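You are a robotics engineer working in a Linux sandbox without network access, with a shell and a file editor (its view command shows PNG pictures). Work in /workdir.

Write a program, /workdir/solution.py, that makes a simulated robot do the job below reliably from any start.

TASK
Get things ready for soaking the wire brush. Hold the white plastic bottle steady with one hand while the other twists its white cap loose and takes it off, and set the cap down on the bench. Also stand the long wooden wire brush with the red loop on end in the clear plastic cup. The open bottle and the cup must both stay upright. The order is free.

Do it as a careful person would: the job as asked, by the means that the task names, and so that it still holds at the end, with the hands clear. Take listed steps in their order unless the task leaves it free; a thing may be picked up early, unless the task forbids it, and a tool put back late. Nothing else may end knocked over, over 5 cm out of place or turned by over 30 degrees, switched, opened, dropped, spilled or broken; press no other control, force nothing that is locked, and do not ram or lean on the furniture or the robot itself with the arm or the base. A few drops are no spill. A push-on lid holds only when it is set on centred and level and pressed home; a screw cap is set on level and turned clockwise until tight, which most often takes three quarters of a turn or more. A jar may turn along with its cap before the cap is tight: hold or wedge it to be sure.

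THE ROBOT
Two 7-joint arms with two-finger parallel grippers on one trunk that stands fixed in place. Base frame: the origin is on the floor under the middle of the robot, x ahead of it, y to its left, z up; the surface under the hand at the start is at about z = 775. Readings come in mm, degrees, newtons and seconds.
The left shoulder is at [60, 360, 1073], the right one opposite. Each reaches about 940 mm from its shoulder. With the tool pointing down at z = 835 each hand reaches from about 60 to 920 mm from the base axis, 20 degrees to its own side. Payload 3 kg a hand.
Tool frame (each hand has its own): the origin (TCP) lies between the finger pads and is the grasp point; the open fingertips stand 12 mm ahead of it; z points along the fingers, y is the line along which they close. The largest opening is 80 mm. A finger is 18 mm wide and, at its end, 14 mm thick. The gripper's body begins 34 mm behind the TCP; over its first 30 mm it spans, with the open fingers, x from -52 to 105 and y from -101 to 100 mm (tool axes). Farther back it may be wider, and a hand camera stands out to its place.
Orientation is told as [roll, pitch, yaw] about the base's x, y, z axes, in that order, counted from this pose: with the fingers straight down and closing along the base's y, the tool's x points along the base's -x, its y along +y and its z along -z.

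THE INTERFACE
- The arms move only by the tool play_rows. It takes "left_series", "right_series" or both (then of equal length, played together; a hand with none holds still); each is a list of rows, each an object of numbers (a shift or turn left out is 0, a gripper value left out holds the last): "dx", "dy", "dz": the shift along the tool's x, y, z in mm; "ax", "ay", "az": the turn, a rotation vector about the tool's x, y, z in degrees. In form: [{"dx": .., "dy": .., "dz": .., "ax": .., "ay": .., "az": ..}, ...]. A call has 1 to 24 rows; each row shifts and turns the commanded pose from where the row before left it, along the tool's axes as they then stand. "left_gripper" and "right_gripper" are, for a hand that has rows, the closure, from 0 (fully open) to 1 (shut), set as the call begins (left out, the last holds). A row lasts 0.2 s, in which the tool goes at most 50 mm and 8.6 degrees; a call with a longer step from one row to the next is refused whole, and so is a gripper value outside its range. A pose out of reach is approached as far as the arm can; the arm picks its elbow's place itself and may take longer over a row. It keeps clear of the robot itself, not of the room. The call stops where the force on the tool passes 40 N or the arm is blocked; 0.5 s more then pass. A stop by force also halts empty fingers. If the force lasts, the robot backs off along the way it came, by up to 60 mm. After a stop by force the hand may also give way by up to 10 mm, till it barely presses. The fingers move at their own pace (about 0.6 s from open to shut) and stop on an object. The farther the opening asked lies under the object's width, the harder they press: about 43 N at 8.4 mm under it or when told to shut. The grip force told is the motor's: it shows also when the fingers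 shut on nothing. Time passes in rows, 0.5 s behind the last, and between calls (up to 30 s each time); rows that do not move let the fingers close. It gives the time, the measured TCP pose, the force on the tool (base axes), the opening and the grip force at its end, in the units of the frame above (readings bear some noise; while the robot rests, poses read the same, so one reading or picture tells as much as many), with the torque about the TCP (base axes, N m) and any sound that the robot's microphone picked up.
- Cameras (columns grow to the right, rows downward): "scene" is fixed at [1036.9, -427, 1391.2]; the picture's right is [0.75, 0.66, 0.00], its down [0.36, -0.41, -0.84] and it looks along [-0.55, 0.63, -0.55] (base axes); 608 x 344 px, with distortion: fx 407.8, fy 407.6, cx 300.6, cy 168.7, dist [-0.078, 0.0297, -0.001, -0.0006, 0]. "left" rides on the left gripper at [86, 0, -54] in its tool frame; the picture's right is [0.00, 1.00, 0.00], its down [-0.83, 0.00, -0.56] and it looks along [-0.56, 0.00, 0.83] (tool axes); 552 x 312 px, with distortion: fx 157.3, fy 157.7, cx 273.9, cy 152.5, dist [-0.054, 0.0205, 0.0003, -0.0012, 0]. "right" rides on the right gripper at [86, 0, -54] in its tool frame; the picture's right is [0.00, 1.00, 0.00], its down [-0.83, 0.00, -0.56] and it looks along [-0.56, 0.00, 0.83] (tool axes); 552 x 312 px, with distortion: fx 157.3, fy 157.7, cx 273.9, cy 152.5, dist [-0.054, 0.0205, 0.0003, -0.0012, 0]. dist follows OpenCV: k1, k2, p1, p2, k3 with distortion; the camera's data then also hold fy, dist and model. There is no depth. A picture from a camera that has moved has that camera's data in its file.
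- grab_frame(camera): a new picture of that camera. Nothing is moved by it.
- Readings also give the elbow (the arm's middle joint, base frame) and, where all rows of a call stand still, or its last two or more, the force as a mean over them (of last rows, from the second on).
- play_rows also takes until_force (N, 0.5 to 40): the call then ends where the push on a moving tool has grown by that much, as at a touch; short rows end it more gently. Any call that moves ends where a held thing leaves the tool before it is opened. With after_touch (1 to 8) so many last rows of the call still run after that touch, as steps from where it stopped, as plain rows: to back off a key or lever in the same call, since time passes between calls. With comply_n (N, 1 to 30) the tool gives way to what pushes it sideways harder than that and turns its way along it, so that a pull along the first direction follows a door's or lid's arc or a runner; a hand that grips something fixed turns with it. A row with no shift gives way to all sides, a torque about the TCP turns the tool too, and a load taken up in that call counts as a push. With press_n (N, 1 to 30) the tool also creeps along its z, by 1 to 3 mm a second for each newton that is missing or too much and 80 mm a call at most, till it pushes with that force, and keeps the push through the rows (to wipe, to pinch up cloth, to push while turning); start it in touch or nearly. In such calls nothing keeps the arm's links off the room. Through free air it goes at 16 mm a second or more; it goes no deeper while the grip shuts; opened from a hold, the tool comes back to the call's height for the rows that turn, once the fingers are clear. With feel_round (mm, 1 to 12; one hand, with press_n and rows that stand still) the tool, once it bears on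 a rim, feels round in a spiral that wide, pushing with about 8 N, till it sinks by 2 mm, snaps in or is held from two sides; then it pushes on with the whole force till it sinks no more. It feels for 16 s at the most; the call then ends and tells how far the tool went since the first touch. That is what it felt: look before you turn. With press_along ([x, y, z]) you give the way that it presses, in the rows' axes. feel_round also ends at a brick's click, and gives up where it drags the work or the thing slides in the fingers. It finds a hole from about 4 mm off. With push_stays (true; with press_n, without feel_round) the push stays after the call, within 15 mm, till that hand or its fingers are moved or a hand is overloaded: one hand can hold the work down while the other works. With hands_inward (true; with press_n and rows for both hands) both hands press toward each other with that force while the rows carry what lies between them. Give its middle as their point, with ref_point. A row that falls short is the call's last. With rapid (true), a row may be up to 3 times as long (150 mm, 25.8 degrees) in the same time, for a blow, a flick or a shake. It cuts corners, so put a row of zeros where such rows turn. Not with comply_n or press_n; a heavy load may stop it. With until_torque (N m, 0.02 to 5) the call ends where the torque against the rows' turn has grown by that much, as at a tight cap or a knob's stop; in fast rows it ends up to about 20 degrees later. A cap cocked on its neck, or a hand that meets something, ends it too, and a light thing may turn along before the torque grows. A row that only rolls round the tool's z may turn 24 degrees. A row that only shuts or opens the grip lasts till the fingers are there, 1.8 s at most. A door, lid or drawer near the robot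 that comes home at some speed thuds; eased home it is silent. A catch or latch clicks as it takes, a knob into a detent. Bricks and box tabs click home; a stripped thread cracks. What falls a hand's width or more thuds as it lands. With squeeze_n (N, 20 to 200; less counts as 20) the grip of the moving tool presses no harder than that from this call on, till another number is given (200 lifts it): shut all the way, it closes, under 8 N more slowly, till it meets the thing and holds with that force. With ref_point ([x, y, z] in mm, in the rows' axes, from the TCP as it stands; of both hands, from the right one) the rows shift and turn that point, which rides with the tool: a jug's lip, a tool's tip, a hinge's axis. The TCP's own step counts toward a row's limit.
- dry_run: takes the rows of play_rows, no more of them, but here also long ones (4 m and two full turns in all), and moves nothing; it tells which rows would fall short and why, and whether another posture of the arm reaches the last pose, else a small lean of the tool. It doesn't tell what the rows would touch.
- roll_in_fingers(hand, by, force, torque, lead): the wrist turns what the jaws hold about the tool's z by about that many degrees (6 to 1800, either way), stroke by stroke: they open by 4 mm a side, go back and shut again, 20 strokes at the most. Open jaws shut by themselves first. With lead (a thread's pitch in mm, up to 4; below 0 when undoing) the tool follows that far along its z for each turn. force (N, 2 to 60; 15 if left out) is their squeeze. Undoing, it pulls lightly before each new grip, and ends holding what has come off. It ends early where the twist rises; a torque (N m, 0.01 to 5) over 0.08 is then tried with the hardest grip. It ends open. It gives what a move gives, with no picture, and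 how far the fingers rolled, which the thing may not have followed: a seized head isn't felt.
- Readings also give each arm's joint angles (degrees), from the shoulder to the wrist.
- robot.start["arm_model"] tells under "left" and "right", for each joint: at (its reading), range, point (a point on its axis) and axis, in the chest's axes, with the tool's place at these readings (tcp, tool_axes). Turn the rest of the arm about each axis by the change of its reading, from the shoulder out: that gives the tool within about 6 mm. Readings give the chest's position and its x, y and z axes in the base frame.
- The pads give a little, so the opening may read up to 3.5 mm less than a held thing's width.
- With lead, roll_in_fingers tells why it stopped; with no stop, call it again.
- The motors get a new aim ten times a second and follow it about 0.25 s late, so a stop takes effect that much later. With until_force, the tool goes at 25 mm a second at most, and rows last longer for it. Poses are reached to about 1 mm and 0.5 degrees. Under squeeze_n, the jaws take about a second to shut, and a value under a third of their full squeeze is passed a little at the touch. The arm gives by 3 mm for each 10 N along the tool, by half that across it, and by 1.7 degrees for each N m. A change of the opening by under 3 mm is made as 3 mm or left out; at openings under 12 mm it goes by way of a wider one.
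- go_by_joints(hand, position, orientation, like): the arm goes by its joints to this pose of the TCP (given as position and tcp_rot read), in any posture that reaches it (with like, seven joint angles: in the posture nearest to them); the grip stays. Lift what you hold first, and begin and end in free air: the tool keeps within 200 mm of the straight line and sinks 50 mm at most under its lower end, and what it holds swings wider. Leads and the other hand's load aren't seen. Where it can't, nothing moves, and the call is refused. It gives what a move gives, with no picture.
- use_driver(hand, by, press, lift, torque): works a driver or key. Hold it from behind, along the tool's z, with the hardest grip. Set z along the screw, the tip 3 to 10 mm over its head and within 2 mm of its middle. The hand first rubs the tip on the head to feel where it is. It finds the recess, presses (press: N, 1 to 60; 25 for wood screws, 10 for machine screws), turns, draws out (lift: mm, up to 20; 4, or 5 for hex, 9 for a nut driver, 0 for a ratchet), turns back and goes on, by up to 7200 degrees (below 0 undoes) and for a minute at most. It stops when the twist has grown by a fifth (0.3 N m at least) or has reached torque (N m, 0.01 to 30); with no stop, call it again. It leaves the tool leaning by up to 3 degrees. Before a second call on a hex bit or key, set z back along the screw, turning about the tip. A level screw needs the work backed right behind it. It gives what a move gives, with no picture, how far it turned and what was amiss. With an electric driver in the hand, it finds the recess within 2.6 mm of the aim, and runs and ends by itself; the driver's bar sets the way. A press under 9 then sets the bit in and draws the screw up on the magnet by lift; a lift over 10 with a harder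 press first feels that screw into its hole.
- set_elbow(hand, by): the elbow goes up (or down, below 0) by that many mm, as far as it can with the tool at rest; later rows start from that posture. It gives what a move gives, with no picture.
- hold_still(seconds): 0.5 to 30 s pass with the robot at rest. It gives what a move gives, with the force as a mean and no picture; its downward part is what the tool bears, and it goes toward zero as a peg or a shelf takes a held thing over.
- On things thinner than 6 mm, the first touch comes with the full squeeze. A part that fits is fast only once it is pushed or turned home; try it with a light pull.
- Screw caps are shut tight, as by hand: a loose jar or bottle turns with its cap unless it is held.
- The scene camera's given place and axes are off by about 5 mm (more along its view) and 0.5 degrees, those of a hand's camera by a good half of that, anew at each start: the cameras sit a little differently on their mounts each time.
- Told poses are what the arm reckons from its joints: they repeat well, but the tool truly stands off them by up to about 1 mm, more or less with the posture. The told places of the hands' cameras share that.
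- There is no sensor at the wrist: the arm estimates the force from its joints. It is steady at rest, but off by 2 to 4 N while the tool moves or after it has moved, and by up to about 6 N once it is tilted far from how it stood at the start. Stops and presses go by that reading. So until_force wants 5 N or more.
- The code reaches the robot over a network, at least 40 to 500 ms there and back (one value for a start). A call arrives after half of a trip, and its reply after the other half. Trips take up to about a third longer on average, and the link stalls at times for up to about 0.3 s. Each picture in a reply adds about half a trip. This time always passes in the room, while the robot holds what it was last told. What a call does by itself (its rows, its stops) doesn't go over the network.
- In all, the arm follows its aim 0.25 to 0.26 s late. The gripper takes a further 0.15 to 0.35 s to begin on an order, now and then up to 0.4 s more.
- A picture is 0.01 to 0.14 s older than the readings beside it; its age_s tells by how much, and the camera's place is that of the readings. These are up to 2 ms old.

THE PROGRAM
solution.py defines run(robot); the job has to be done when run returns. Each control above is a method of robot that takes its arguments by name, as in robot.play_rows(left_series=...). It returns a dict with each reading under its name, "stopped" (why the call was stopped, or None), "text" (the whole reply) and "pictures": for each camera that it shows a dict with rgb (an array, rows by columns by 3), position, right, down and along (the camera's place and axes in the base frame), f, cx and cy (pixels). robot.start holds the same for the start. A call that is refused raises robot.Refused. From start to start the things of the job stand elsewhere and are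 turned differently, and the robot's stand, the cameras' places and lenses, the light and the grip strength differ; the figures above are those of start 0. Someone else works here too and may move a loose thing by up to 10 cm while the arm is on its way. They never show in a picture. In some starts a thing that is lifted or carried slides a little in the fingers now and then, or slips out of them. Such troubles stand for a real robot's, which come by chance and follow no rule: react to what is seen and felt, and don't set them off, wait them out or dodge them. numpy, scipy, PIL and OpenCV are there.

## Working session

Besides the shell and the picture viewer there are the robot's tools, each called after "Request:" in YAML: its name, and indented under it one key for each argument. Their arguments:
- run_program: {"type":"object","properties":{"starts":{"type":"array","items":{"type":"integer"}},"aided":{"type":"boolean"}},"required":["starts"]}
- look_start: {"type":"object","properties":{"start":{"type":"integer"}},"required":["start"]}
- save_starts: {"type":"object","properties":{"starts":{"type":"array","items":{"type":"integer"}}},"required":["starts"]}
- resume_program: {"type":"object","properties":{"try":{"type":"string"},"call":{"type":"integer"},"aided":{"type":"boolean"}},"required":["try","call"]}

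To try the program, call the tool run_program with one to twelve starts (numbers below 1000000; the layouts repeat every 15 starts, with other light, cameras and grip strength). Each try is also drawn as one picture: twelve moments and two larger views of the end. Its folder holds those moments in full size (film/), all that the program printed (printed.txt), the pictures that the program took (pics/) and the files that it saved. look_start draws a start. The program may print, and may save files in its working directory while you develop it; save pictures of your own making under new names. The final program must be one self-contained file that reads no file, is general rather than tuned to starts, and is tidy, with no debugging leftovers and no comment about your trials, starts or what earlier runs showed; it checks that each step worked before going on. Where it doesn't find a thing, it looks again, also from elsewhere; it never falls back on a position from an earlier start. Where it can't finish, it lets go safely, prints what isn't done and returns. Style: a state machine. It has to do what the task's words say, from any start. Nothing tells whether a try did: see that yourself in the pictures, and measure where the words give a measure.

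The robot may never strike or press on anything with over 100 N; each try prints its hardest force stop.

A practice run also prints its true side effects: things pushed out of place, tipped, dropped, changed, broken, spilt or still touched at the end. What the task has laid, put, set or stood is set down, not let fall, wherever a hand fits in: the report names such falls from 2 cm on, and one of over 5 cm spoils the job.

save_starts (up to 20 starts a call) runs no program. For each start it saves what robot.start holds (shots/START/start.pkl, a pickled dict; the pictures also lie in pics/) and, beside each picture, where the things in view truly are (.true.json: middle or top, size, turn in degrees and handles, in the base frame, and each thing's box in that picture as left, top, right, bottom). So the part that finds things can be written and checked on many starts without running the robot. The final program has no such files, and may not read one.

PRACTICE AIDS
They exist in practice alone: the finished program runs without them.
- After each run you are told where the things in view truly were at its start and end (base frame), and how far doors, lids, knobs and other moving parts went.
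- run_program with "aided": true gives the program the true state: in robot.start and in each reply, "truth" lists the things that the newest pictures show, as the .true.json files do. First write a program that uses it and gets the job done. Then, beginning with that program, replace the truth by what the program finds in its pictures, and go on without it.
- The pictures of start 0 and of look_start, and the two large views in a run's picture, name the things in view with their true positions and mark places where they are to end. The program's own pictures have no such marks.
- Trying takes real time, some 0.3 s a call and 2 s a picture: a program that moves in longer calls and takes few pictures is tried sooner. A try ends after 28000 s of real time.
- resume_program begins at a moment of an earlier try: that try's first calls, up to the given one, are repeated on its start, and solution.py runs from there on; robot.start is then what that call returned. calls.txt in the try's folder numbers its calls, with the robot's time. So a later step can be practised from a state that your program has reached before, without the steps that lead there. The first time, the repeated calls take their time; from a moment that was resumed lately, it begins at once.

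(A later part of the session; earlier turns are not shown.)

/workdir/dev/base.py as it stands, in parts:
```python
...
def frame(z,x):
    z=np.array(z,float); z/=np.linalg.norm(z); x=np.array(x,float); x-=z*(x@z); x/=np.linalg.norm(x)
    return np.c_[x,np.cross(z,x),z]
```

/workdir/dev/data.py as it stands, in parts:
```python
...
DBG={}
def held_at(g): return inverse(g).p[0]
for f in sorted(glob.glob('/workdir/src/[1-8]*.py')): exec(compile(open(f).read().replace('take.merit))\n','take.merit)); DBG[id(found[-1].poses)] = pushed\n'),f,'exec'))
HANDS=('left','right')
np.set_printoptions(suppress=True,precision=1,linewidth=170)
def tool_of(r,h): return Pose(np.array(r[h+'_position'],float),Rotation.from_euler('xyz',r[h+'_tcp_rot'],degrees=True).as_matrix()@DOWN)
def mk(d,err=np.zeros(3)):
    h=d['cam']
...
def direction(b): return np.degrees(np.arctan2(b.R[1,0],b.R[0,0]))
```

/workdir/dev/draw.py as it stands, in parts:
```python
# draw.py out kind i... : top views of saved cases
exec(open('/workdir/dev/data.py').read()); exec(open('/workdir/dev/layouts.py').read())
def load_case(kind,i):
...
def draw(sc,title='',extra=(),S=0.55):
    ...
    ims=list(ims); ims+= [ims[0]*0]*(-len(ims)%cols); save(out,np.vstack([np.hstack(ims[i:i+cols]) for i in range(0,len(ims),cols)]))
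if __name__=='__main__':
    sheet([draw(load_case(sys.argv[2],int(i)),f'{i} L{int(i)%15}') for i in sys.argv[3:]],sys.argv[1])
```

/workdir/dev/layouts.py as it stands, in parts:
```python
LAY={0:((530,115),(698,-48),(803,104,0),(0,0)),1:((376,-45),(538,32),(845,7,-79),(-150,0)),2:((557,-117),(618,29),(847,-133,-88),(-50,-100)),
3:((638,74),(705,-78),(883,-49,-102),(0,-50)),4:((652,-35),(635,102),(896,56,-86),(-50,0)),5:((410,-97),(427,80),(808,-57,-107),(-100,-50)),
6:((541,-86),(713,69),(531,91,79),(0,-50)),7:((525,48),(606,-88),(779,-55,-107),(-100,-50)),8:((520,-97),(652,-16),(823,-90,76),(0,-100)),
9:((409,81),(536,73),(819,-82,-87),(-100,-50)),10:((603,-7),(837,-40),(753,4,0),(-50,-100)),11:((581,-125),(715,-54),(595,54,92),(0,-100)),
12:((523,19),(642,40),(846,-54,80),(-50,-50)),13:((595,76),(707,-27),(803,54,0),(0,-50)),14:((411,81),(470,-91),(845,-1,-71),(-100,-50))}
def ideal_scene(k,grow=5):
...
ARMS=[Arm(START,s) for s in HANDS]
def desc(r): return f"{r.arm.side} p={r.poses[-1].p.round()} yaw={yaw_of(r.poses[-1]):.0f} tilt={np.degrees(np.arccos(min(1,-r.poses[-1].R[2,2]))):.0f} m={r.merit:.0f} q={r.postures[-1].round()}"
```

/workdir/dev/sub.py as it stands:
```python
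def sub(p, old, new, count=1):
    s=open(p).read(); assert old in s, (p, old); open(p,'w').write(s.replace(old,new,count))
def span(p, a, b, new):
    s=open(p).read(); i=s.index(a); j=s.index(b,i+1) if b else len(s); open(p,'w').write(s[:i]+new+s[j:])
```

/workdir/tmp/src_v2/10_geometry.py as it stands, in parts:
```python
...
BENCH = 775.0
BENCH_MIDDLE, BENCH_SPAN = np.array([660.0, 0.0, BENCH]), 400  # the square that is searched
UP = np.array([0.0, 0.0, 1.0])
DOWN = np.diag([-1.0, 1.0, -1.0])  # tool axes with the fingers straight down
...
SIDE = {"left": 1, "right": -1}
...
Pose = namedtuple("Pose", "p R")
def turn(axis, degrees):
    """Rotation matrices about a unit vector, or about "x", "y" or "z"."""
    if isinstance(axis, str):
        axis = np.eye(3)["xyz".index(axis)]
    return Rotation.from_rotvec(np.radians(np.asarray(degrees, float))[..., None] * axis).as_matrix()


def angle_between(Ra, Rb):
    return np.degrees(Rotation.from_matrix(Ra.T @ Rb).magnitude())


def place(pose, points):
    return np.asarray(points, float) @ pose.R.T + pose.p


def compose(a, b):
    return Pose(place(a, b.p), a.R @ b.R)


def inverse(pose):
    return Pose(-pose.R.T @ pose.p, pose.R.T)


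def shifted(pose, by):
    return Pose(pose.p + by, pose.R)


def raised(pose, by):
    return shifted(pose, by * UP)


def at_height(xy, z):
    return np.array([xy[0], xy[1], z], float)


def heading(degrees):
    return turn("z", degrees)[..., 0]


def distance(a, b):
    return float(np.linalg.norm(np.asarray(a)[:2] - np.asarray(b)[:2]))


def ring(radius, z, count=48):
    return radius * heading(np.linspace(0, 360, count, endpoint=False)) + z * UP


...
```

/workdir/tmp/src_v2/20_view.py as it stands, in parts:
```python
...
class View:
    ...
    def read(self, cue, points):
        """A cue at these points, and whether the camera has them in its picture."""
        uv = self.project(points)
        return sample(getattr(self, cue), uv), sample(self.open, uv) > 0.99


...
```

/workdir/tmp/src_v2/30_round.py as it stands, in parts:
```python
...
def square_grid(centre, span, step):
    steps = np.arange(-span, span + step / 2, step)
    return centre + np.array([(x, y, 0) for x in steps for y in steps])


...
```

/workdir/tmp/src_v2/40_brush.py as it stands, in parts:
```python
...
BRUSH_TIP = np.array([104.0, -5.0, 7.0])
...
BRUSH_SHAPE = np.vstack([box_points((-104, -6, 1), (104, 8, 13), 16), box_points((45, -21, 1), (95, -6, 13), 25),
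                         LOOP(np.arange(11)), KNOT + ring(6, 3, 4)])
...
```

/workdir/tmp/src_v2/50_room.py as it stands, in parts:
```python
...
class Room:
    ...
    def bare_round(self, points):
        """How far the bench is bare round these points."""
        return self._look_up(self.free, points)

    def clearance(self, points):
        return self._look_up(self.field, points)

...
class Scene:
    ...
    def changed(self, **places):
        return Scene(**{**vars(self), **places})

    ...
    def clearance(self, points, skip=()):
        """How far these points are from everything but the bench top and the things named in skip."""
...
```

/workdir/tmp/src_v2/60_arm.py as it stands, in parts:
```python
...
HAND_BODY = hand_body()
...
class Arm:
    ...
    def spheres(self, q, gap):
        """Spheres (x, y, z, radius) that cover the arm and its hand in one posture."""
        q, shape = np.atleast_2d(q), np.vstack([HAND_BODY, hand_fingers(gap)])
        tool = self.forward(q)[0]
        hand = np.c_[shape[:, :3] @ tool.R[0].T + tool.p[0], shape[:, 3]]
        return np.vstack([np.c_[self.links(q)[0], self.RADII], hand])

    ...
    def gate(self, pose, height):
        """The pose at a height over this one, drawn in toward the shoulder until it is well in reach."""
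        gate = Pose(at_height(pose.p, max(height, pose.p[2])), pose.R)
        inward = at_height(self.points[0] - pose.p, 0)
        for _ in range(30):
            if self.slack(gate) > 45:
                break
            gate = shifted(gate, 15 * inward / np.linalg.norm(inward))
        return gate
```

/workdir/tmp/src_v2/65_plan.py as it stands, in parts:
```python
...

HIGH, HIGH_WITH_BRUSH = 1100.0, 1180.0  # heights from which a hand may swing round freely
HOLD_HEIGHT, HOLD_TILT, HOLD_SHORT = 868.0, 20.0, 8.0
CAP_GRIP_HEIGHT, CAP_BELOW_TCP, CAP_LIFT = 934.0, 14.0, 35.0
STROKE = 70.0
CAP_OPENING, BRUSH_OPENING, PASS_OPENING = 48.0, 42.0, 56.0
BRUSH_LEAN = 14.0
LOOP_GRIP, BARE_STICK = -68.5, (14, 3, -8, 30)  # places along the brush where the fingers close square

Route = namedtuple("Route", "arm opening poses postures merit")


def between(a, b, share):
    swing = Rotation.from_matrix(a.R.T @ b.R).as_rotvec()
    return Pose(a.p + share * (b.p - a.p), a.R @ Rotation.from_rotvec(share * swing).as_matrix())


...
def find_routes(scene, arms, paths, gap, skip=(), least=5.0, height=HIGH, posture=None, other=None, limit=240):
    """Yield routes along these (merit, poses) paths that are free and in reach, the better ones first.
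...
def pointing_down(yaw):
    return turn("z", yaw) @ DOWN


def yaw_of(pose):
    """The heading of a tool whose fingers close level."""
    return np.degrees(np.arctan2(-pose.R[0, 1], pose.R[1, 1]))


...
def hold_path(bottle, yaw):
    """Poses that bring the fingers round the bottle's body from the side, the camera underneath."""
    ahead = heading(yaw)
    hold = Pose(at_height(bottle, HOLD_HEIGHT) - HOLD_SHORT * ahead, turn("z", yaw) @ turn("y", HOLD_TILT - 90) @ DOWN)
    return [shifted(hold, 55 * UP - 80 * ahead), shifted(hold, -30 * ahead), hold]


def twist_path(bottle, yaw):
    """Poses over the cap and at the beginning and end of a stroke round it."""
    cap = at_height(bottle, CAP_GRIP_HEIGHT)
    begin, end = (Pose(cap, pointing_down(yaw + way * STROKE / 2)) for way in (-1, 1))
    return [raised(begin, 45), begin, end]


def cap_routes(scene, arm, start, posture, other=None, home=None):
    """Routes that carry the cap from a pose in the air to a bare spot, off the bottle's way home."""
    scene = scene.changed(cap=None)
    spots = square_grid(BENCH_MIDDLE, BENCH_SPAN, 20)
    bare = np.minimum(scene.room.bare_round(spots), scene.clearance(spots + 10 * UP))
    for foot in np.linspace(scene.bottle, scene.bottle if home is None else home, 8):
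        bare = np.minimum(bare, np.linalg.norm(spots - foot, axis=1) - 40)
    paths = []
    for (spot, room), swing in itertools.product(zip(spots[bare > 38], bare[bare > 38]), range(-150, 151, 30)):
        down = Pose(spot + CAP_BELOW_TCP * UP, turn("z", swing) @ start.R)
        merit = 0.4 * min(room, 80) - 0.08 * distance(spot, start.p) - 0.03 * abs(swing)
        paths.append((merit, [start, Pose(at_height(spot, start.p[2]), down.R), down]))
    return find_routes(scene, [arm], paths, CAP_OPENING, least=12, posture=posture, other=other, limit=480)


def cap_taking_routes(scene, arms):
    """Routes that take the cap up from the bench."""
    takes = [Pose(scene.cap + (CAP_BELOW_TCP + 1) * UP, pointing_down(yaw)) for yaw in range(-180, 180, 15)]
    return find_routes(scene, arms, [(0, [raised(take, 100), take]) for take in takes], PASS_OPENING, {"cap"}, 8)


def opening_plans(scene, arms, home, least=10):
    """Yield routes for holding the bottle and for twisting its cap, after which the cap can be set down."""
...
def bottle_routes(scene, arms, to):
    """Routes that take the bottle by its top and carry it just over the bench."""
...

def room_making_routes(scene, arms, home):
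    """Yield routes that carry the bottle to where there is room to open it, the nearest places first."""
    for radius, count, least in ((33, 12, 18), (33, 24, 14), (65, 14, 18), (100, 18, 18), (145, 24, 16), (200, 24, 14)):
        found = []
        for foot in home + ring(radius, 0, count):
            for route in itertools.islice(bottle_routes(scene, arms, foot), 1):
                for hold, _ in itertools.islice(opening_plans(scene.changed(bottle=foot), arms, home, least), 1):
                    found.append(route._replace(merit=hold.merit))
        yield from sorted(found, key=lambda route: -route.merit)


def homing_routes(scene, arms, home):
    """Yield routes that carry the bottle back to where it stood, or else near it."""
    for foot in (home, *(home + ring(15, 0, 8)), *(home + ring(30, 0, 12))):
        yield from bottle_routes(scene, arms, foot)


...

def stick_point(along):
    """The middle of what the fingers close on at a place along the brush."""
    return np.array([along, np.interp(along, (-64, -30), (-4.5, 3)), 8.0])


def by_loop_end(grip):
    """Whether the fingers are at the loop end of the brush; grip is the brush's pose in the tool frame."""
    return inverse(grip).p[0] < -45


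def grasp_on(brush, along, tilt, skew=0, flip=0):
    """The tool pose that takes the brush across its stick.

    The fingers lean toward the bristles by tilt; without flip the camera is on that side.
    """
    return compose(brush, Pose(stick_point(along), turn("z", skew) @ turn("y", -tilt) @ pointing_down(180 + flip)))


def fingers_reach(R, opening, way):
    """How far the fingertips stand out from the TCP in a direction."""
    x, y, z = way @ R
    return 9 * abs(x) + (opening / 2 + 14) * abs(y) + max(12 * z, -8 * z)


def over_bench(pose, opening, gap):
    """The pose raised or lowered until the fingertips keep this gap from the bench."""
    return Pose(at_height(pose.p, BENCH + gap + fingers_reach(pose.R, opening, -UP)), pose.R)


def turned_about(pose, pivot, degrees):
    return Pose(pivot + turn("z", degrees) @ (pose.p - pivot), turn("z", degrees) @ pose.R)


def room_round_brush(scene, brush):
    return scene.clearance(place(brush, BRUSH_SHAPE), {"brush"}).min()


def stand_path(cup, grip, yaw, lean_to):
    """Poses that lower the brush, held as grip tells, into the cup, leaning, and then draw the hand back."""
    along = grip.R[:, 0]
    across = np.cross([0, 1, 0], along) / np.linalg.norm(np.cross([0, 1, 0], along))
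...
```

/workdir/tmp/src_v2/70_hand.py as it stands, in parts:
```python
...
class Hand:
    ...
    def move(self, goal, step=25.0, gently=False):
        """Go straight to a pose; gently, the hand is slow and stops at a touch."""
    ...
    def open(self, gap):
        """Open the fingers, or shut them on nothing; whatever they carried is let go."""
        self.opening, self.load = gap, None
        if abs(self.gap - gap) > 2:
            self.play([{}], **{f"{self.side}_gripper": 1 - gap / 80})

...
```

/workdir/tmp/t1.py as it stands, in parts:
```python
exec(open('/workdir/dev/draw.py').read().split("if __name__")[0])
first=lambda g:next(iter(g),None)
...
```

View /workdir/tmp/a.png

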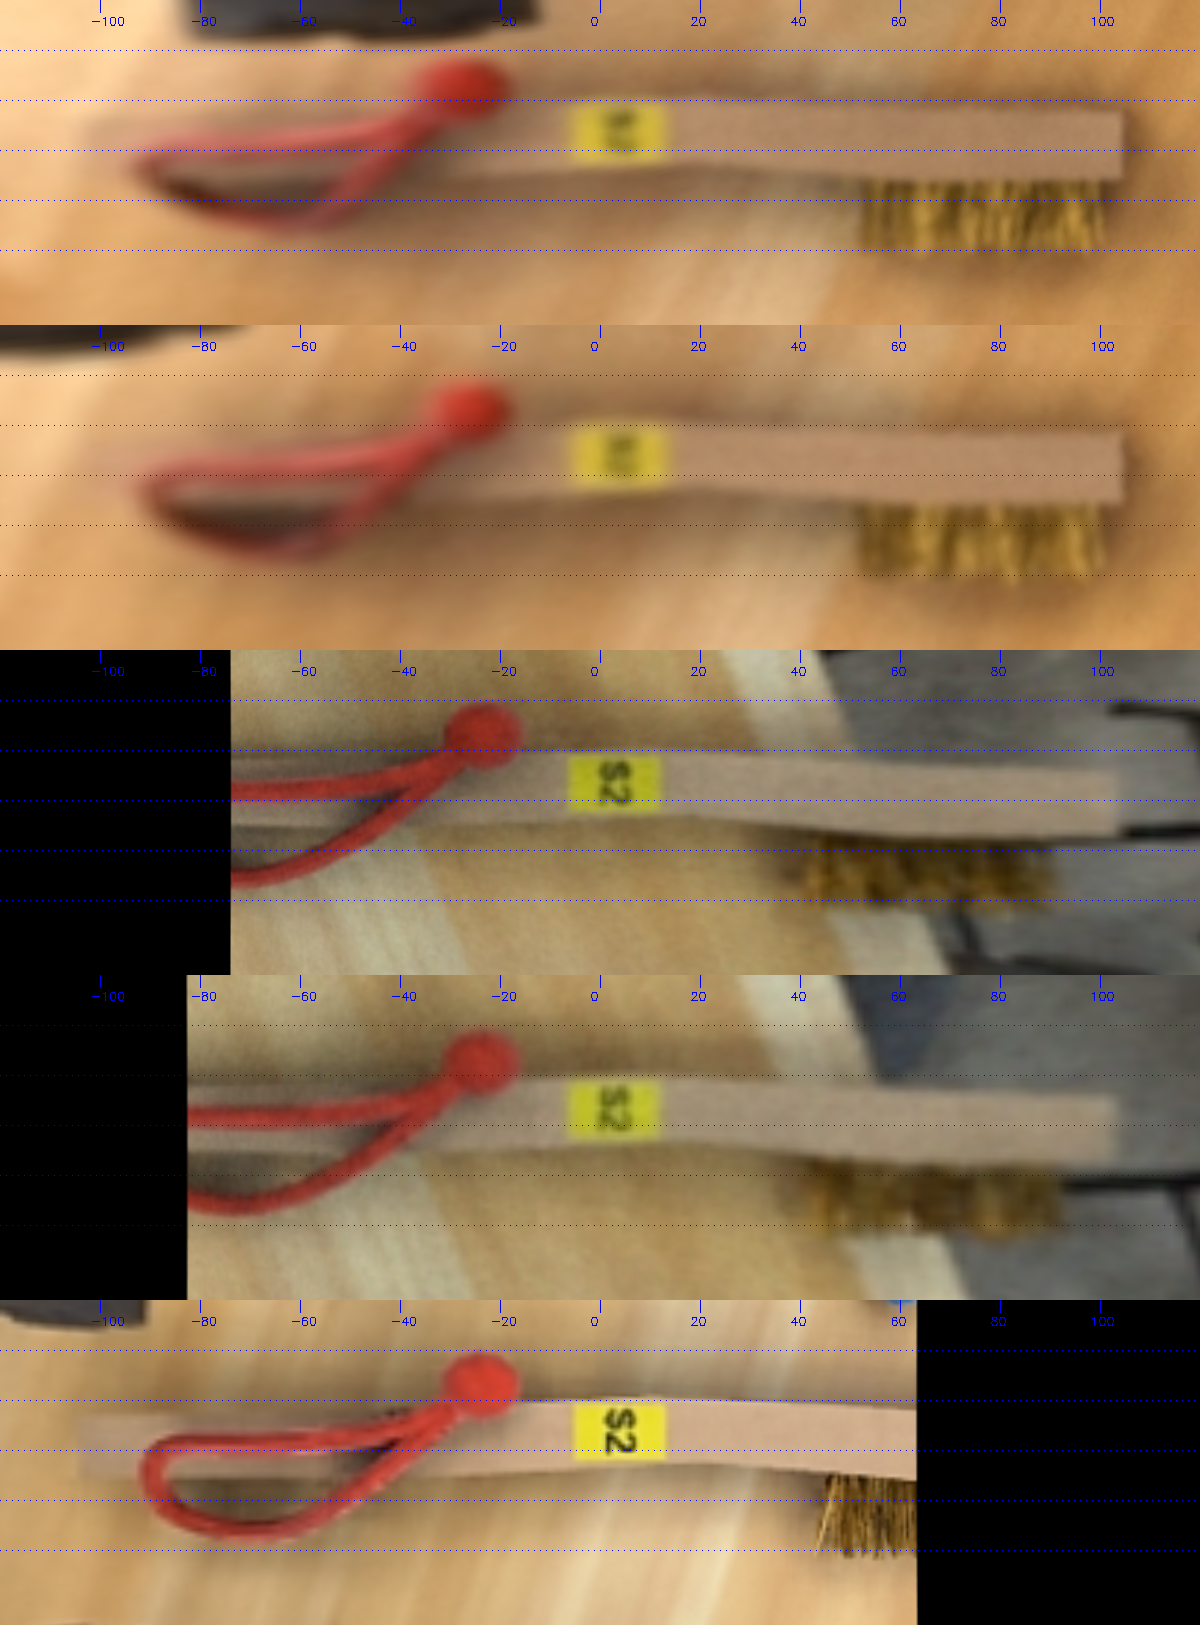

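```bash
cd /workdir && cat dev/sub.py && cat > tmp/ed1.py <<'EOF'
exec(open('/workdir/dev/sub.py').read())
P='/workdir/src/65_plan.py'
sub(P,'''HIGH, HIGH_WITH_BRUSH = 1100.0, 1180.0  # heights from which a hand may swing round freely
''','''HIGH, HIGH_WITH_BRUSH = 1100.0, 1180.0  # heights from which a hand may swing round freely
OVER_ALL_THINGS = 950.0
''')
sub(P,'''LOOP_GRIP, BARE_STICK = -68.5, (14, 3, -8, 30)  # places along the brush where the fingers close square

Route = namedtuple("Route", "arm opening poses postures merit")
''','''# places along the brush where the fingers close square
BUTT, LOOP_GRIP, BARE_STICK, HEAD = -103.0, -68.5, (14, 3, -8, 30), (60, 72, 84)

# lead holds the poses by which the hand gets to the first of the others; without any it swings there
Route = namedtuple("Route", "arm opening poses postures merit lead", defaults=[()])
''')
span(P,'def cap_routes','def cap_taking_routes','''def cap_routes(scene, arm, start, posture, other=None, home=None):
    """Routes that carry the cap from a pose in the air to a bare spot, off the bottle's way home and the brush."""
    scene = scene.changed(cap=None)
    spots = square_grid(BENCH_MIDDLE, BENCH_SPAN, 20)
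    bare = np.minimum(scene.room.bare_round(spots), scene.clearance(spots + 10 * UP))
    for foot in np.linspace(scene.bottle, scene.bottle if home is None else home, 8):
        bare = np.minimum(bare, np.linalg.norm(spots - foot, axis=1) - 40)
    merits = 0.4 * np.minimum(bare, 60) - 0.05 * np.linalg.norm((spots - start.p)[:, :2], axis=1)
    if scene.brush is not None:
        merits += 0.25 * np.minimum(cKDTree(place(scene.brush, BRUSH_SHAPE)).query(spots)[0], 200)
    paths = []
    for i, swing in itertools.product(np.flatnonzero(bare > 34), range(-150, 151, 30)):
        down = Pose(spots[i] + CAP_BELOW_TCP * UP, turn("z", swing) @ start.R)
        paths.append((merits[i] - 0.03 * abs(swing), [start, Pose(at_height(down.p, start.p[2]), down.R), down]))
    return find_routes(scene, [arm], paths, CAP_OPENING, least=12, posture=posture, other=other, limit=720)


''')
span(P,'def room_making_routes','def homing_routes','''def room_making_routes(scene, arms, home, routes_in):
    """Yield routes that carry the bottle to where routes_in(scene, least) finds a way on, the nearest places first."""
    for radius, count, least in ((33, 12, 18), (33, 24, 14), (65, 14, 18), (100, 18, 18), (145, 24, 16), (200, 24, 14)):
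        found = []
        for foot in home + ring(radius, 0, count):
            for route in itertools.islice(bottle_routes(scene, arms, foot), 1):
                for next_route in itertools.islice(routes_in(scene.changed(bottle=foot), least), 1):
                    found.append(route._replace(merit=next_route.merit))
        yield from sorted(found, key=lambda route: -route.merit)


''')
s=open(P).read(); s=s[:s.index('def stick_point')]+'''def stick_point(along):
    """The middle of what the fingers close on at a place along the brush."""
    return np.array([along, np.interp(along, (-100, -85, -64, -30, 35, 50), (0.5, -4.5, -4.5, 3, 3, -7)), 8.0])


def by_loop_end(grip):
    """Whether the fingers are at the loop end of the brush; grip is the brush's pose in the tool frame."""
    return inverse(grip).p[0] < -45


def grasp_at(along, tilt, flip=0, skew=0, roll=0):
    """The tool pose, in the brush's frame, that takes it across its stick.

    The fingers lean toward the bristles by tilt; without flip the camera is on that side.
    """
    return Pose(stick_point(along), turn("z", skew) @ turn("x", roll) @ turn("y", -tilt) @ pointing_down(180 + flip))


def fingers_reach(R, opening, way):
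    """How far the fingertips stand out from the TCP in a direction."""
    x, y, z = way @ R
    return 9 * abs(x) + (opening / 2 + 14) * abs(y) + max(12 * z, -8 * z)


def over_bench(pose, opening, gap):
    """A pose in the lying brush's frame, raised or lowered until the fingertips keep this gap from the bench."""
    return Pose(at_height(pose.p, gap + fingers_reach(pose.R, opening, -UP)), pose.R)


def grasp_table(alongs, skews, tilts, best_tilt=0, rolls=(0,)):
    """For each place along the lying brush and each skew, grasps in its frame with their merits."""
    return {(along, skew): [(-0.8 * abs(skew) - 0.1 * abs(along - alongs[0]) - 0.2 * abs(tilt - best_tilt) - abs(roll),
                             over_bench(grasp_at(along, tilt, flip, skew, roll), BRUSH_OPENING, 1.2))
                            for tilt, flip, roll in itertools.product(tilts, (0, 180), rolls)]
            for along, skew in itertools.product(alongs, skews)}


STANDING_GRASPS = grasp_table((LOOP_GRIP,), (0, -4, 4, -8, 8), range(-8, 27, 2), best_tilt=18)
PASSING_GRASPS = grasp_table(BARE_STICK + HEAD, (0, -6, 6, -12, 12), range(-40, 41, 4))
DRAGGING_GRASPS = grasp_table((14, -8, 30, *HEAD, LOOP_GRIP, BUTT), (0, -8, 8), range(-42, 43, 6), rolls=(0, -7, 7))


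def turned_about(pose, pivot, degrees):
    return Pose(pivot + turn("z", degrees) @ (pose.p - pivot), turn("z", degrees) @ pose.R)


def room_round_brush(scene, brush):
    return scene.clearance(place(brush, BRUSH_SHAPE), {"brush"}).min()


def grasp_routes(scene, arms, table, least):
    """Routes that bring the fingers round the lying brush, which has room to turn square between them."""
    brush, paths = scene.brush, []
    enough = min(room_round_brush(scene, brush) - 2, 8)
    for (along, skew), grasps in table.items():
        if room_round_brush(scene, turned_about(brush, place(brush, stick_point(along)), skew)) > enough:
            placed = ((merit, compose(brush, grasp)) for merit, grasp in grasps)
            paths += [(merit, [raised(grasp, 100), grasp]) for merit, grasp in placed]
    return find_routes(scene, arms, paths, BRUSH_OPENING, (), least)


def carry_routes(scene, arm, grip, paths, least, start=None, posture=None):
    """Yield routes that bring the held brush to these paths.

    From a given start it is carried just over the things, turned either way round; else it is swung there high up.
    """
    scene, ways = scene.changed(brush=None), []
    shape = np.vstack([HAND_BODY[:, :3], place(grip, BRUSH_SHAPE)])
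    for merit, poses in paths if start is not None else ():
        nearer = (yaw_of(poses[0]) - yaw_of(start) + 180) % 360 - 180
        for swing in [swing for swing in (nearer, nearer - np.copysign(360, nearer)) if abs(swing) < 300]:
            lead, unturned = [start], turned_about(poses[0], poses[0].p, -swing)
            for share in (0, 1 / 3, 2 / 3):
                p, R = between(start, unturned, share)
                pose = Pose(at_height(p, OVER_ALL_THINGS - (shape @ R[2]).min()), turn("z", share * swing) @ R)
                lead.append(arm.gate(pose, 0) if share else pose)
            ways.append((merit - 0.03 * abs(swing), lead + poses))
    for route in find_routes(scene, [arm], ways, BRUSH_OPENING, (), least, posture=posture, limit=480):
        yield route._replace(lead=route.poses[:4], poses=route.poses[4:], postures=route.postures[4:])
    if start is None:
        yield from find_routes(scene, [arm], paths, BRUSH_OPENING, (), least, HIGH_WITH_BRUSH, limit=480)


def stand_path(cup, grip, yaw, lean_to):
    """Poses that lower the brush, held as grip tells, into the cup, leaning, and then draw the hand back."""
    along = grip.R[:, 0]
    across = np.cross([0, 1, 0], along) / np.linalg.norm(np.cross([0, 1, 0], along))
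    upright = np.c_[-UP, heading(yaw), heading(yaw - 90)] @ np.c_[along, across, np.cross(along, across)].T
    R = turn(heading(yaw + lean_to + 90), BRUSH_LEAN) @ upright
    tip = at_height(cup, BENCH + 5) - 7 * heading(yaw + lean_to)
    inside = Pose(tip - R @ place(grip, BRUSH_TIP), R)
    return [raised(inside, 170), raised(inside, 130), inside, shifted(inside, -60 * R[:, 2])]


def stand_routes(scene, arm, grip, *start):
    paths = [(-0.15 * min(abs(lean_to), 180 - abs(lean_to)), stand_path(scene.cup, grip, yaw, lean_to))
             for yaw in range(-180, 180, 12) for lean_to in range(-135, 181, 45) if by_loop_end(grip)]
    return carry_routes(scene, arm, grip, paths, 12, *start)


def lay_routes(scene, arm, grip):
    """Routes that lay the carried brush on a bare part of the bench, as flat as the hand allows."""
    spots = square_grid(BENCH_MIDDLE, 300, 30)
    paths = []
    for spot, yaw in itertools.product(spots[scene.room.bare_round(spots) > 30], range(-180, 180, 30)):
        flat = Pose(spot, turn("z", yaw))
        room = min(room_round_brush(scene, flat), scene.room.bare_round(place(flat, BRUSH_SHAPE)).min())
        for slope in (0, 8, 16) * int(room > 20):
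            R = flat.R @ turn("y", slope)
            down = compose(Pose(place(flat, BRUSH_TIP) - R @ BRUSH_TIP, R), inverse(grip))
            paths.append((0.3 * min(room, 70) - 2 * slope, [raised(down, 180), down]))
    return carry_routes(scene, arm, grip, paths, 10)


def pass_plans(scene, giver, taker, grip, *start):
    """Yield routes on which one hand offers the brush over the bench and the other takes it by the loop end."""
    side, offers = SIDE[giver.side], []
    for x, z, swing, slope in itertools.product((540, 620), (1000, 1050, 1100), (60, 90, 120), (0, 20, 40)):
        offer = compose(Pose(np.array([x, 0.0, z]), turn("z", side * swing) @ turn("y", slope)), inverse(grip))
        back = shifted(offer, -70 * offer.R[:, 2])
        offers.append((-0.15 * z, [offer, offer, back, shifted(back, [0, side * 120, 0])]))
    air = scene.changed(brush=None)
    for offer in itertools.islice(carry_routes(air, giver, grip, offers, 25, *start), 12):
        brush = compose(offer.poses[-3], grip)
        other = np.vstack([giver.spheres(q, BRUSH_OPENING) for q in offer.postures[-3:]])
        grasps = [compose(brush, grasp_at(LOOP_GRIP - 5, tilt)) for tilt in (70, 90, 110)]
        paths = [(-3 * i, [shifted(grasp, -back * grasp.R[:, 2]) for back in (200, 80, 0)])
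                 for i, grasp in enumerate(grasps)]
        for take in find_routes(air, [taker], paths, PASS_OPENING, (), 15, HIGH_WITH_BRUSH, other=other):
            held = compose(inverse(take.poses[-1]), brush)
            if any(stand_routes(scene, taker, held, *(start and (take.poses[-1], take.postures[-1])))):
                yield offer, take


def take_routes(scene, arms, least):
    """Yield routes that take the lying brush: first by the loop end, else farther along to pass it on."""
    for table in (STANDING_GRASPS, PASSING_GRASPS):
        for route in itertools.islice(grasp_routes(scene, arms, table, least), 6):
            grip, start = compose(inverse(route.poses[-1]), scene.brush), (route.poses[1], route.postures[1])
            taker = next(arm for arm in arms if arm is not route.arm)
            if any(stand_routes(scene, route.arm, grip, *start) if by_loop_end(grip)
                   else pass_plans(scene, route.arm, taker, grip, *start)):
                yield route._replace(merit=route.merit + 10 * by_loop_end(grip))


def slides_freely(scene, end):
    """Whether the lying brush gets to this pose without meeting anything, and lies on bare bench there."""
    room = [room_round_brush(scene, between(scene.brush, end, share)) for share in np.linspace(0, 1, 5)]
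    return min(room) > min(room[0] - 2, 8) and scene.room.bare_round(place(end, [[-40, 0, 0], [40, 0, 0]])).min() > 5


def push_table():
    """Ways to push the brush sideways, in its frame: merit, opening, outcome and (merit, poses) for the hand.

    Spread fingers round its middle steer it. Shut fingers at one end swing it about the other.
    """
    table, lying = [], Pose(np.zeros(3), np.eye(3))
    for along, edge, opening in ((25, 10, 48), (2, -4, 48), (-84, 7, 0), (-84, -19, 0), (-60, 7, 0), (-60, -18, 0),
                                 (78, 4, 0), (78, -22, 0)):
        spot, push, touches = np.array([along, edge, 0.0]), np.array([0.0, -np.sign(edge), 0.0]), []
        for yaw, tilt, roll in itertools.product((90, -90) if opening else range(0, 360, 30), range(-30, 31, 10),
                                                 (0,) if opening else (0, -14, 14)):
            R = turn("z", yaw) @ turn("y", -tilt) @ turn("x", roll) @ DOWN
            touch = over_bench(Pose(spot - fingers_reach(R, opening, push) * push, R), opening, 3.0)
            touches.append((-0.2 * (abs(tilt) + abs(roll)), shifted(touch, -7 * push), touch))
        rates = (0, -0.25, 0.25, -0.5, 0.5) if opening else (np.degrees(-np.sign(edge * along) / (abs(along) + 68)),)
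        for way, rate in itertools.product((30, 50, 70, 95), rates):
            outcome = shifted(turned_about(lying, spot, way * rate), way * push)
            table.append((-way * (0.1 + 0.2 * abs(rate)), opening, outcome, touches))
    return table


PUSHES = push_table()


def push_routes(scene, arms, least, routes_in):
    """Yield routes on which the fingertips push the brush to where routes_in(scene, arms, least) finds a way on."""
    brush, found = scene.brush, []
    for merit, opening, outcome, touches in PUSHES:
        pushed = compose(brush, outcome)
        if not slides_freely(scene, pushed):
            continue
        paths = [(worth, [compose(brush, raised(begin, 100)), compose(brush, begin), compose(pushed, touch)])
                 for worth, begin, touch in touches]
        for route in itertools.islice(find_routes(scene, arms, paths, opening, (), 0.7 * least), 1):
            for take in itertools.islice(routes_in(scene.changed(brush=pushed), arms, least + 3), 1):
                found.append(route._replace(merit=merit + route.merit + take.merit))
    yield from sorted(found, key=lambda route: -route.merit)


def pinch_routes(scene, arms, least):
    return grasp_routes(scene, arms, DRAGGING_GRASPS, least)


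def drag_routes(scene, arms, least):
    """Yield routes that pinch the brush anywhere and slide it to where it can be taken, the shortest first."""
    brush, pinches = scene.brush, list(itertools.islice(pinch_routes(scene, arms, least), 12))
    moves = itertools.product(square_grid(0, 120, 30), range(-60, 61, 15)) if pinches else ()
    for shift, swing in sorted(moves, key=lambda move: np.hypot(np.linalg.norm(move[0]), 1.5 * move[1])):
        dragged = shifted(turned_about(brush, brush.p, swing), shift)
        if slides_freely(scene, dragged):
            motion = compose(dragged, inverse(brush))
            paths = [(pinch.merit, [*pinch.poses[1:], *(compose(motion, pose) for pose in pinch.poses[:0:-1])])
                     for pinch in pinches]
            for route in itertools.islice(find_routes(scene, arms, paths, BRUSH_OPENING, (), least), 1):
                if any(take_routes(scene.changed(brush=dragged), arms, least + 5)):
                    yield route
'''
open(P,'w').write(s)
sub('/workdir/src/60_arm.py','''drawn in toward the shoulder until''','''drawn in toward the robot until''')
sub('/workdir/src/60_arm.py','''        inward = at_height(self.points[0] - pose.p, 0)
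''','')
sub('/workdir/src/60_arm.py','''shifted(gate, 15 * inward / np.linalg.norm(inward))''','''shifted(gate, [-15, 0, 0])''')
EOF
python tmp/ed1.py
python - <<'EOF'
s=open('/workdir/dev/data.py').read()
s=s.replace(""".replace('take.merit))\\n','take.merit)); DBG[id(found[-1].poses)] = pushed\\n')""",""".replace('take.merit))\\n','take.merit)); DBG[id(found[-1].poses)] = pushed\\n').replace('least + 5)):\\n                    yield route','least + 5)):\\n                    DBG[id(route.poses)] = dragged; yield route')""")
open('/workdir/dev/data.py','w').write(s)
EOF
cat > tmp/plan_all.py <<'EOF'
exec(open('/workdir/dev/draw.py').read().split("if __name__")[0])
def first(g):
    return next(iter(g),None)
def options(sc,home):
    for least in (14,9):
        yield f'take{least}',take_routes(sc,ARMS,least)
        yield f'push{least}',push_routes(sc,ARMS,least,take_routes)
    yield 'drag9',drag_routes(sc,ARMS,9)
    ways=lambda s,least=9:itertools.chain(take_routes(s,ARMS,least),push_routes(s,ARMS,least,take_routes),drag_routes(s,ARMS,least))
    if sc.cap is not None and any(ways(sc.changed(cap=None))): yield 'cap',cap_taking_routes(sc,ARMS)
    if any(ways(sc.changed(bottle=None))): yield 'bottle',room_making_routes(sc,ARMS,home,lambda s,l:ways(s))
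    yield 'take5',take_routes(sc,ARMS,5)
    yield 'push5',push_routes(sc,ARMS,5,take_routes)
    yield 'drag5',drag_routes(sc,ARMS,5)
    yield 'pushpinch',push_routes(sc,ARMS,5,pinch_routes)
def brush_plan(sc,out):
    home=sc.bottle
    for step in range(5):
      t=time.time()
      for kind,plans in options(sc,home):
        r=first(plans)
        if r is None: continue
        T=f'[{time.time()-t:.0f}s]'
        if kind[:4]=='take':
            g=compose(inverse(r.poses[-1]),sc.brush); fl=int(g.R[0,0]<0)
            out.append(f"  {kind}@{held_at(g):.0f}f{fl}{T} {desc(r)}"); return True
        if kind=='cap':
            c=first(cap_routes(sc,r.arm,raised(r.poses[-1],180),r.postures[1],None,home)); out.append(f'  cap{T}')
            if not c: return False
            sc=sc.changed(cap=at_height(c.poses[-1].p,BENCH))
        elif kind=='bottle':
            to=at_height(r.poses[-1].p,BENCH); out.append(f'  bottle{distance(to,home):.0f}{T}'); sc=sc.changed(bottle=to)
        else:
            b=DBG[id(r.poses)]; at=place(inverse(sc.brush),r.poses[2].p)[0]
            out.append(f"  {kind}@{at:.0f}{T} op={r.opening} {(b.p-sc.brush.p).round()} {angle_between(b.R,sc.brush.R):.0f}deg {desc(r)}"); sc=sc.changed(brush=b)
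        break
      else:
        out.append(f"  NONE[{time.time()-t:.0f}s]"); return False
def bottle_plan(sc,out):
    t=time.time(); home=sc.bottle
    p=first(opening_plans(sc,ARMS,home,10))
    if not p:
        m=first(room_making_routes(sc,ARMS,home,lambda s,l:(h for h,_ in opening_plans(s,ARMS,home,l))))
        if m:
            to=at_height(m.poses[-1].p,BENCH); out.append(f"  move{distance(to,home):.0f} to {to[:2]}"); sc=sc.changed(bottle=to); p=first(opening_plans(sc,ARMS,home,10))
        else: p=first(opening_plans(sc,ARMS,home,4)); out.append('  tight')
    if not p: out.append('  NO-OPENING'); return sc
    hold,tw=p; c=first(cap_routes(sc,tw.arm,raised(tw.poses[-1],CAP_LIFT),tw.postures[-1],hold.arm.spheres(hold.postures[-1],76),home))
    out.append(f"  hold[{time.time()-t:.0f}s] {desc(hold)} cap {c.poses[-1].p[:2]}")
    return sc.changed(cap=at_height(c.poses[-1].p,BENCH))
if __name__=='__main__':
  for k in map(int,sys.argv[1:]):
    sc=ideal_scene(k); out=[f"== {k} {LAY[k]}"]; sc=bottle_plan(sc,out); brush_plan(sc,out)
    print('\n'.join(out),flush=True)
EOF
export OMP_NUM_THREADS=1; (python tmp/plan_all.py 0 1 2 3 4 5 6 > tmp/o1 2>&1 &  python tmp/plan_all.py 7 8 9 10 11 12 13 14 > tmp/o2 2>&1; wait); cat tmp/o1 tmp/o2 | sed 's/q=\[[^]]*\]//'
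```

```text
def sub(p, old, new, count=1):
    s=open(p).read(); assert old in s, (p, old); open(p,'w').write(s.replace(old,new,count))
def span(p, a, b, new):
    s=open(p).read(); i=s.index(a); j=s.index(b,i+1) if b else len(s); open(p,'w').write(s[:i]+new+s[j:])
== 0 ((530, 115), (698, -48), (803, 104, 0), (0, 0))
  hold[4s] left p=[522. 116. 868.] yaw=-5 tilt=70 m=41  cap [580.   0.]
  take14@-8f0[1s] left p=[800.  96. 789.] yaw=-90 tilt=4 m=24 
== 1 ((376, -45), (538, 32), (845, 7, -79), (-150, 0))
  hold[4s] left p=[375. -37. 868.] yaw=-80 tilt=70 m=39  cap [ 780. -340.]
  push14@-84[10s] op=0 [-6. 30.  0.] 26deg left p=[749.  26. 794.] yaw=-133 tilt=17 m=38 
  take14@-69f0[1s] left p=[772.  51. 790.] yaw=165 tilt=18 m=39 
== 2 ((557, -117), (618, 29), (847, -133, -88), (-50, -100))
  move33 to [540.5 -88.4]
  hold[12s] left p=[533. -85. 868.] yaw=-25 tilt=70 m=32  cap [740. -20.]
  push5@-60[25s] op=0 [ 1. 26.  0.] 22deg right p=[ 782. -115.  795.] yaw=74 tilt=24 m=43 
  take14@-69f1[1s] right p=[783. -87. 790.] yaw=-20 tilt=10 m=44 
== 3 ((638, 74), (705, -78), (883, -49, -102), (0, -50))
  hold[4s] right p=[630.  71. 868.] yaw=20 tilt=70 m=31  cap [780.  60.]
  take9@-69f0[2s] right p=[815. -39. 790.] yaw=172 tilt=12 m=25 
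== 4 ((652, -35), (635, 102), (896, 56, -86), (-50, 0))
  move100 to [558.   -0.8]
  hold[34s] left p=[550.   1. 868.] yaw=-15 tilt=70 m=33  cap [ 840. -400.]
  take14@-69f0[1s] left p=[828.  47. 790.] yaw=-176 tilt=18 m=39 
== 5 ((410, -97), (427, 80), (808, -57, -107), (-100, -50))
  move145 to [555. -97.]
  hold[22s] left p=[558. -89. 868.] yaw=-110 tilt=70 m=48  cap [ 820. -300.]
  take14@-69f0[1s] right p=[741. -41. 790.] yaw=163 tilt=10 m=43 
== 6 ((541, -86), (713, 69), (531, 91, 79), (0, -50))
  hold[4s] left p=[537. -79. 868.] yaw=-60 tilt=70 m=33  cap [760. -40.]
  take14@84f1[1s] right p=[450. 114. 791.] yaw=169 tilt=40 m=21 
== 7 ((525, 48), (606, -88), (779, -55, -107), (-100, -50))
  hold[4s] right p=[518.  45. 868.] yaw=25 tilt=70 m=36  cap [680. 100.]
  take14@-68f1[1s] right p=[712. -39. 789.] yaw=-17 tilt=2 m=38 
== 8 ((520, -97), (652, -16), (823, -90, 76), (0, -100))
  hold[7s] left p=[513. -93. 868.] yaw=-30 tilt=70 m=30  cap [ 740. -140.]
  take14@14f1[1s] right p=[809. -90. 790.] yaw=166 tilt=12 m=31 
== 9 ((409, 81), (536, 73), (819, -82, -87), (-100, -50))
  hold[4s] right p=[406.  73. 868.] yaw=70 tilt=70 m=37  cap [660.  60.]
  push9@-84[17s] op=0 [ 0. 22.  0.] 19deg left p=[730. -67. 795.] yaw=-101 tilt=24 m=46 
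  take14@-69f1[1s] right p=[752. -46. 791.] yaw=-16 tilt=22 m=42 
== 10 ((603, -7), (837, -40), (753, 4, 0), (-50, -100))
  hold[11s] left p=[595.  -5. 868.] yaw=-15 tilt=70 m=21  cap [ 660. -100.]
  take9@30f1[3s] left p=[750.  34. 791.] yaw=90 tilt=20 m=17 
== 11 ((581, -125), (715, -54), (595, 54, 92), (0, -100))
  hold[8s] left p=[ 577. -118.  868.] yaw=-60 tilt=70 m=26  cap [ 800. -140.]
  push14@78[15s] op=0 [  3. -14.   0.] 12deg left p=[513.  59. 792.] yaw=-106 tilt=20 m=49 
  take14@84f1[2s] left p=[515.  27. 791.] yaw=-166 tilt=32 m=24 
== 12 ((523, 19), (642, 40), (846, -54, 80), (-50, -50))
  hold[4s] right p=[515.  16. 868.] yaw=20 tilt=70 m=39  cap [760.  60.]
  take14@84f1[1s] right p=[764. -33. 789.] yaw=170 tilt=4 m=29 
== 13 ((595, 76), (707, -27), (803, 54, 0), (0, -50))
  move33 to [562.  76.]
  hold[77s] right p=[559.  69. 868.] yaw=65 tilt=70 m=35  cap [740.  80.]
  take9@3f1[2s] left p=[800.  57. 790.] yaw=90 tilt=16 m=10 
== 14 ((411, 81), (470, -91), (845, -1, -71), (-100, -50))
  hold[4s] right p=[404.  76. 868.] yaw=35 tilt=70 m=35  cap [580.  60.]
  push14@-84[9s] op=0 [-2. 13.  0.] 11deg right p=[763. -29. 794.] yaw=100 tilt=17 m=68 
  take14@-68f0[1s] right p=[775.  -2. 790.] yaw=-172 tilt=18 m=42 
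```

```bash
cd /workdir && python - <<'EOF'
exec(open('/workdir/dev/sub.py').read())
P='/workdir/src/65_plan.py'
sub(P,'''    spots = square_grid(BENCH_MIDDLE, BENCH_SPAN, 20)
    bare = np.minimum(scene.room.bare_round(spots), scene.clearance(spots + 10 * UP))''','''    spots = square_grid(BENCH_MIDDLE, BENCH_SPAN, 20)
    bare = np.minimum(scene.room.bare_round(spots), scene.clearance(spots + 10 * UP))''')
sub(P,'''- 0.05 * np.linalg.norm((spots - start.p)[:, :2], axis=1)''','''- 0.1 * np.linalg.norm(spots - scene.bottle, axis=1)''')
sub(P,'''range(-150, 151, 30)):
        down = Pose(spots[i]''','''range(-140, 141, 35)):
        down = Pose(spots[i]''')
EOF
cat > tmp/t1.py <<'EOF'
exec(open('/workdir/tmp/plan_all.py').read().split("if __name__")[0])
for k in map(int,sys.argv[1:]):
    sc=ideal_scene(k); t=time.time()
    paths = [(0, hold_path(sc.bottle, yaw)) for yaw in range(-110, 111, 5)]
    for hold in itertools.islice(find_routes(sc, ARMS, paths, 80, {"bottle"}, 10), 3):
        arm = next(arm for arm in ARMS if arm is not hold.arm); holder = hold.arm.spheres(hold.postures[-1], 76)
        twists = [(0, twist_path(sc.bottle, yaw_of(hold.poses[-1]) + flip)) for flip in (0, 180)]
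        tw=list(find_routes(sc, [arm], twists, CAP_OPENING, {"bottle"}, least=0, other=holder))
        c=[first(cap_routes(sc, arm, raised(t.poses[-1], CAP_LIFT), t.postures[-1], holder, sc.bottle)) for t in tw]
        print(k,desc(hold)[:60],len(tw),[x and x.poses[-1].p for x in c],round(time.time()-t))
EOF
export OMP_NUM_THREADS=1; python tmp/t1.py 5 1 13 2
```

```text
Traceback (most recent call last):
  File "/workdir/tmp/t1.py", line 1, in <module>
    exec(open('/workdir/tmp/plan_all.py').read().split("if __name__")[0])
    ~~~~^^^^^^^^^^^^^^^^^^^^^^^^^^^^^^^^^^^^^^^^^^^^^^^^^^^^^^^^^^^^^^^^^
  File "<string>", line 1
    exec(open('/workdir/dev/draw.py').read().split("
                                                   ^
SyntaxError: unterminated string literal (detected at line 1)
```

```bash
cd /workdir && sed -i '1s/split("if __name__")/split("if __na"+"me__")/' tmp/plan_all.py; export OMP_NUM_THREADS=1; python tmp/t1.py 5 1 13 2
```

```text
1 left p=[375. -37. 868.] yaw=-80 tilt=70 m=39 q=[  95.   22.  1 [array([ 780., -320.,  789.])] 2
1 left p=[374. -37. 868.] yaw=-75 tilt=70 m=38 q=[  96.   21.  1 [array([ 780., -360.,  789.])] 3
1 left p=[373. -37. 868.] yaw=-70 tilt=70 m=37 q=[  77.   15.  1 [array([ 780., -320.,  789.])] 5
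13 left p=[587.  77. 868.] yaw=-5 tilt=70 m=30 q=[ -94.  -38.   2 [None, None] 3
13 left p=[587.  77. 868.] yaw=-10 tilt=70 m=24 q=[ -98.  -35.  2 [None, None] 5
13 right p=[590.  69. 868.] yaw=55 tilt=70 m=21 q=[  25.   33.  2 [None, None] 8
```

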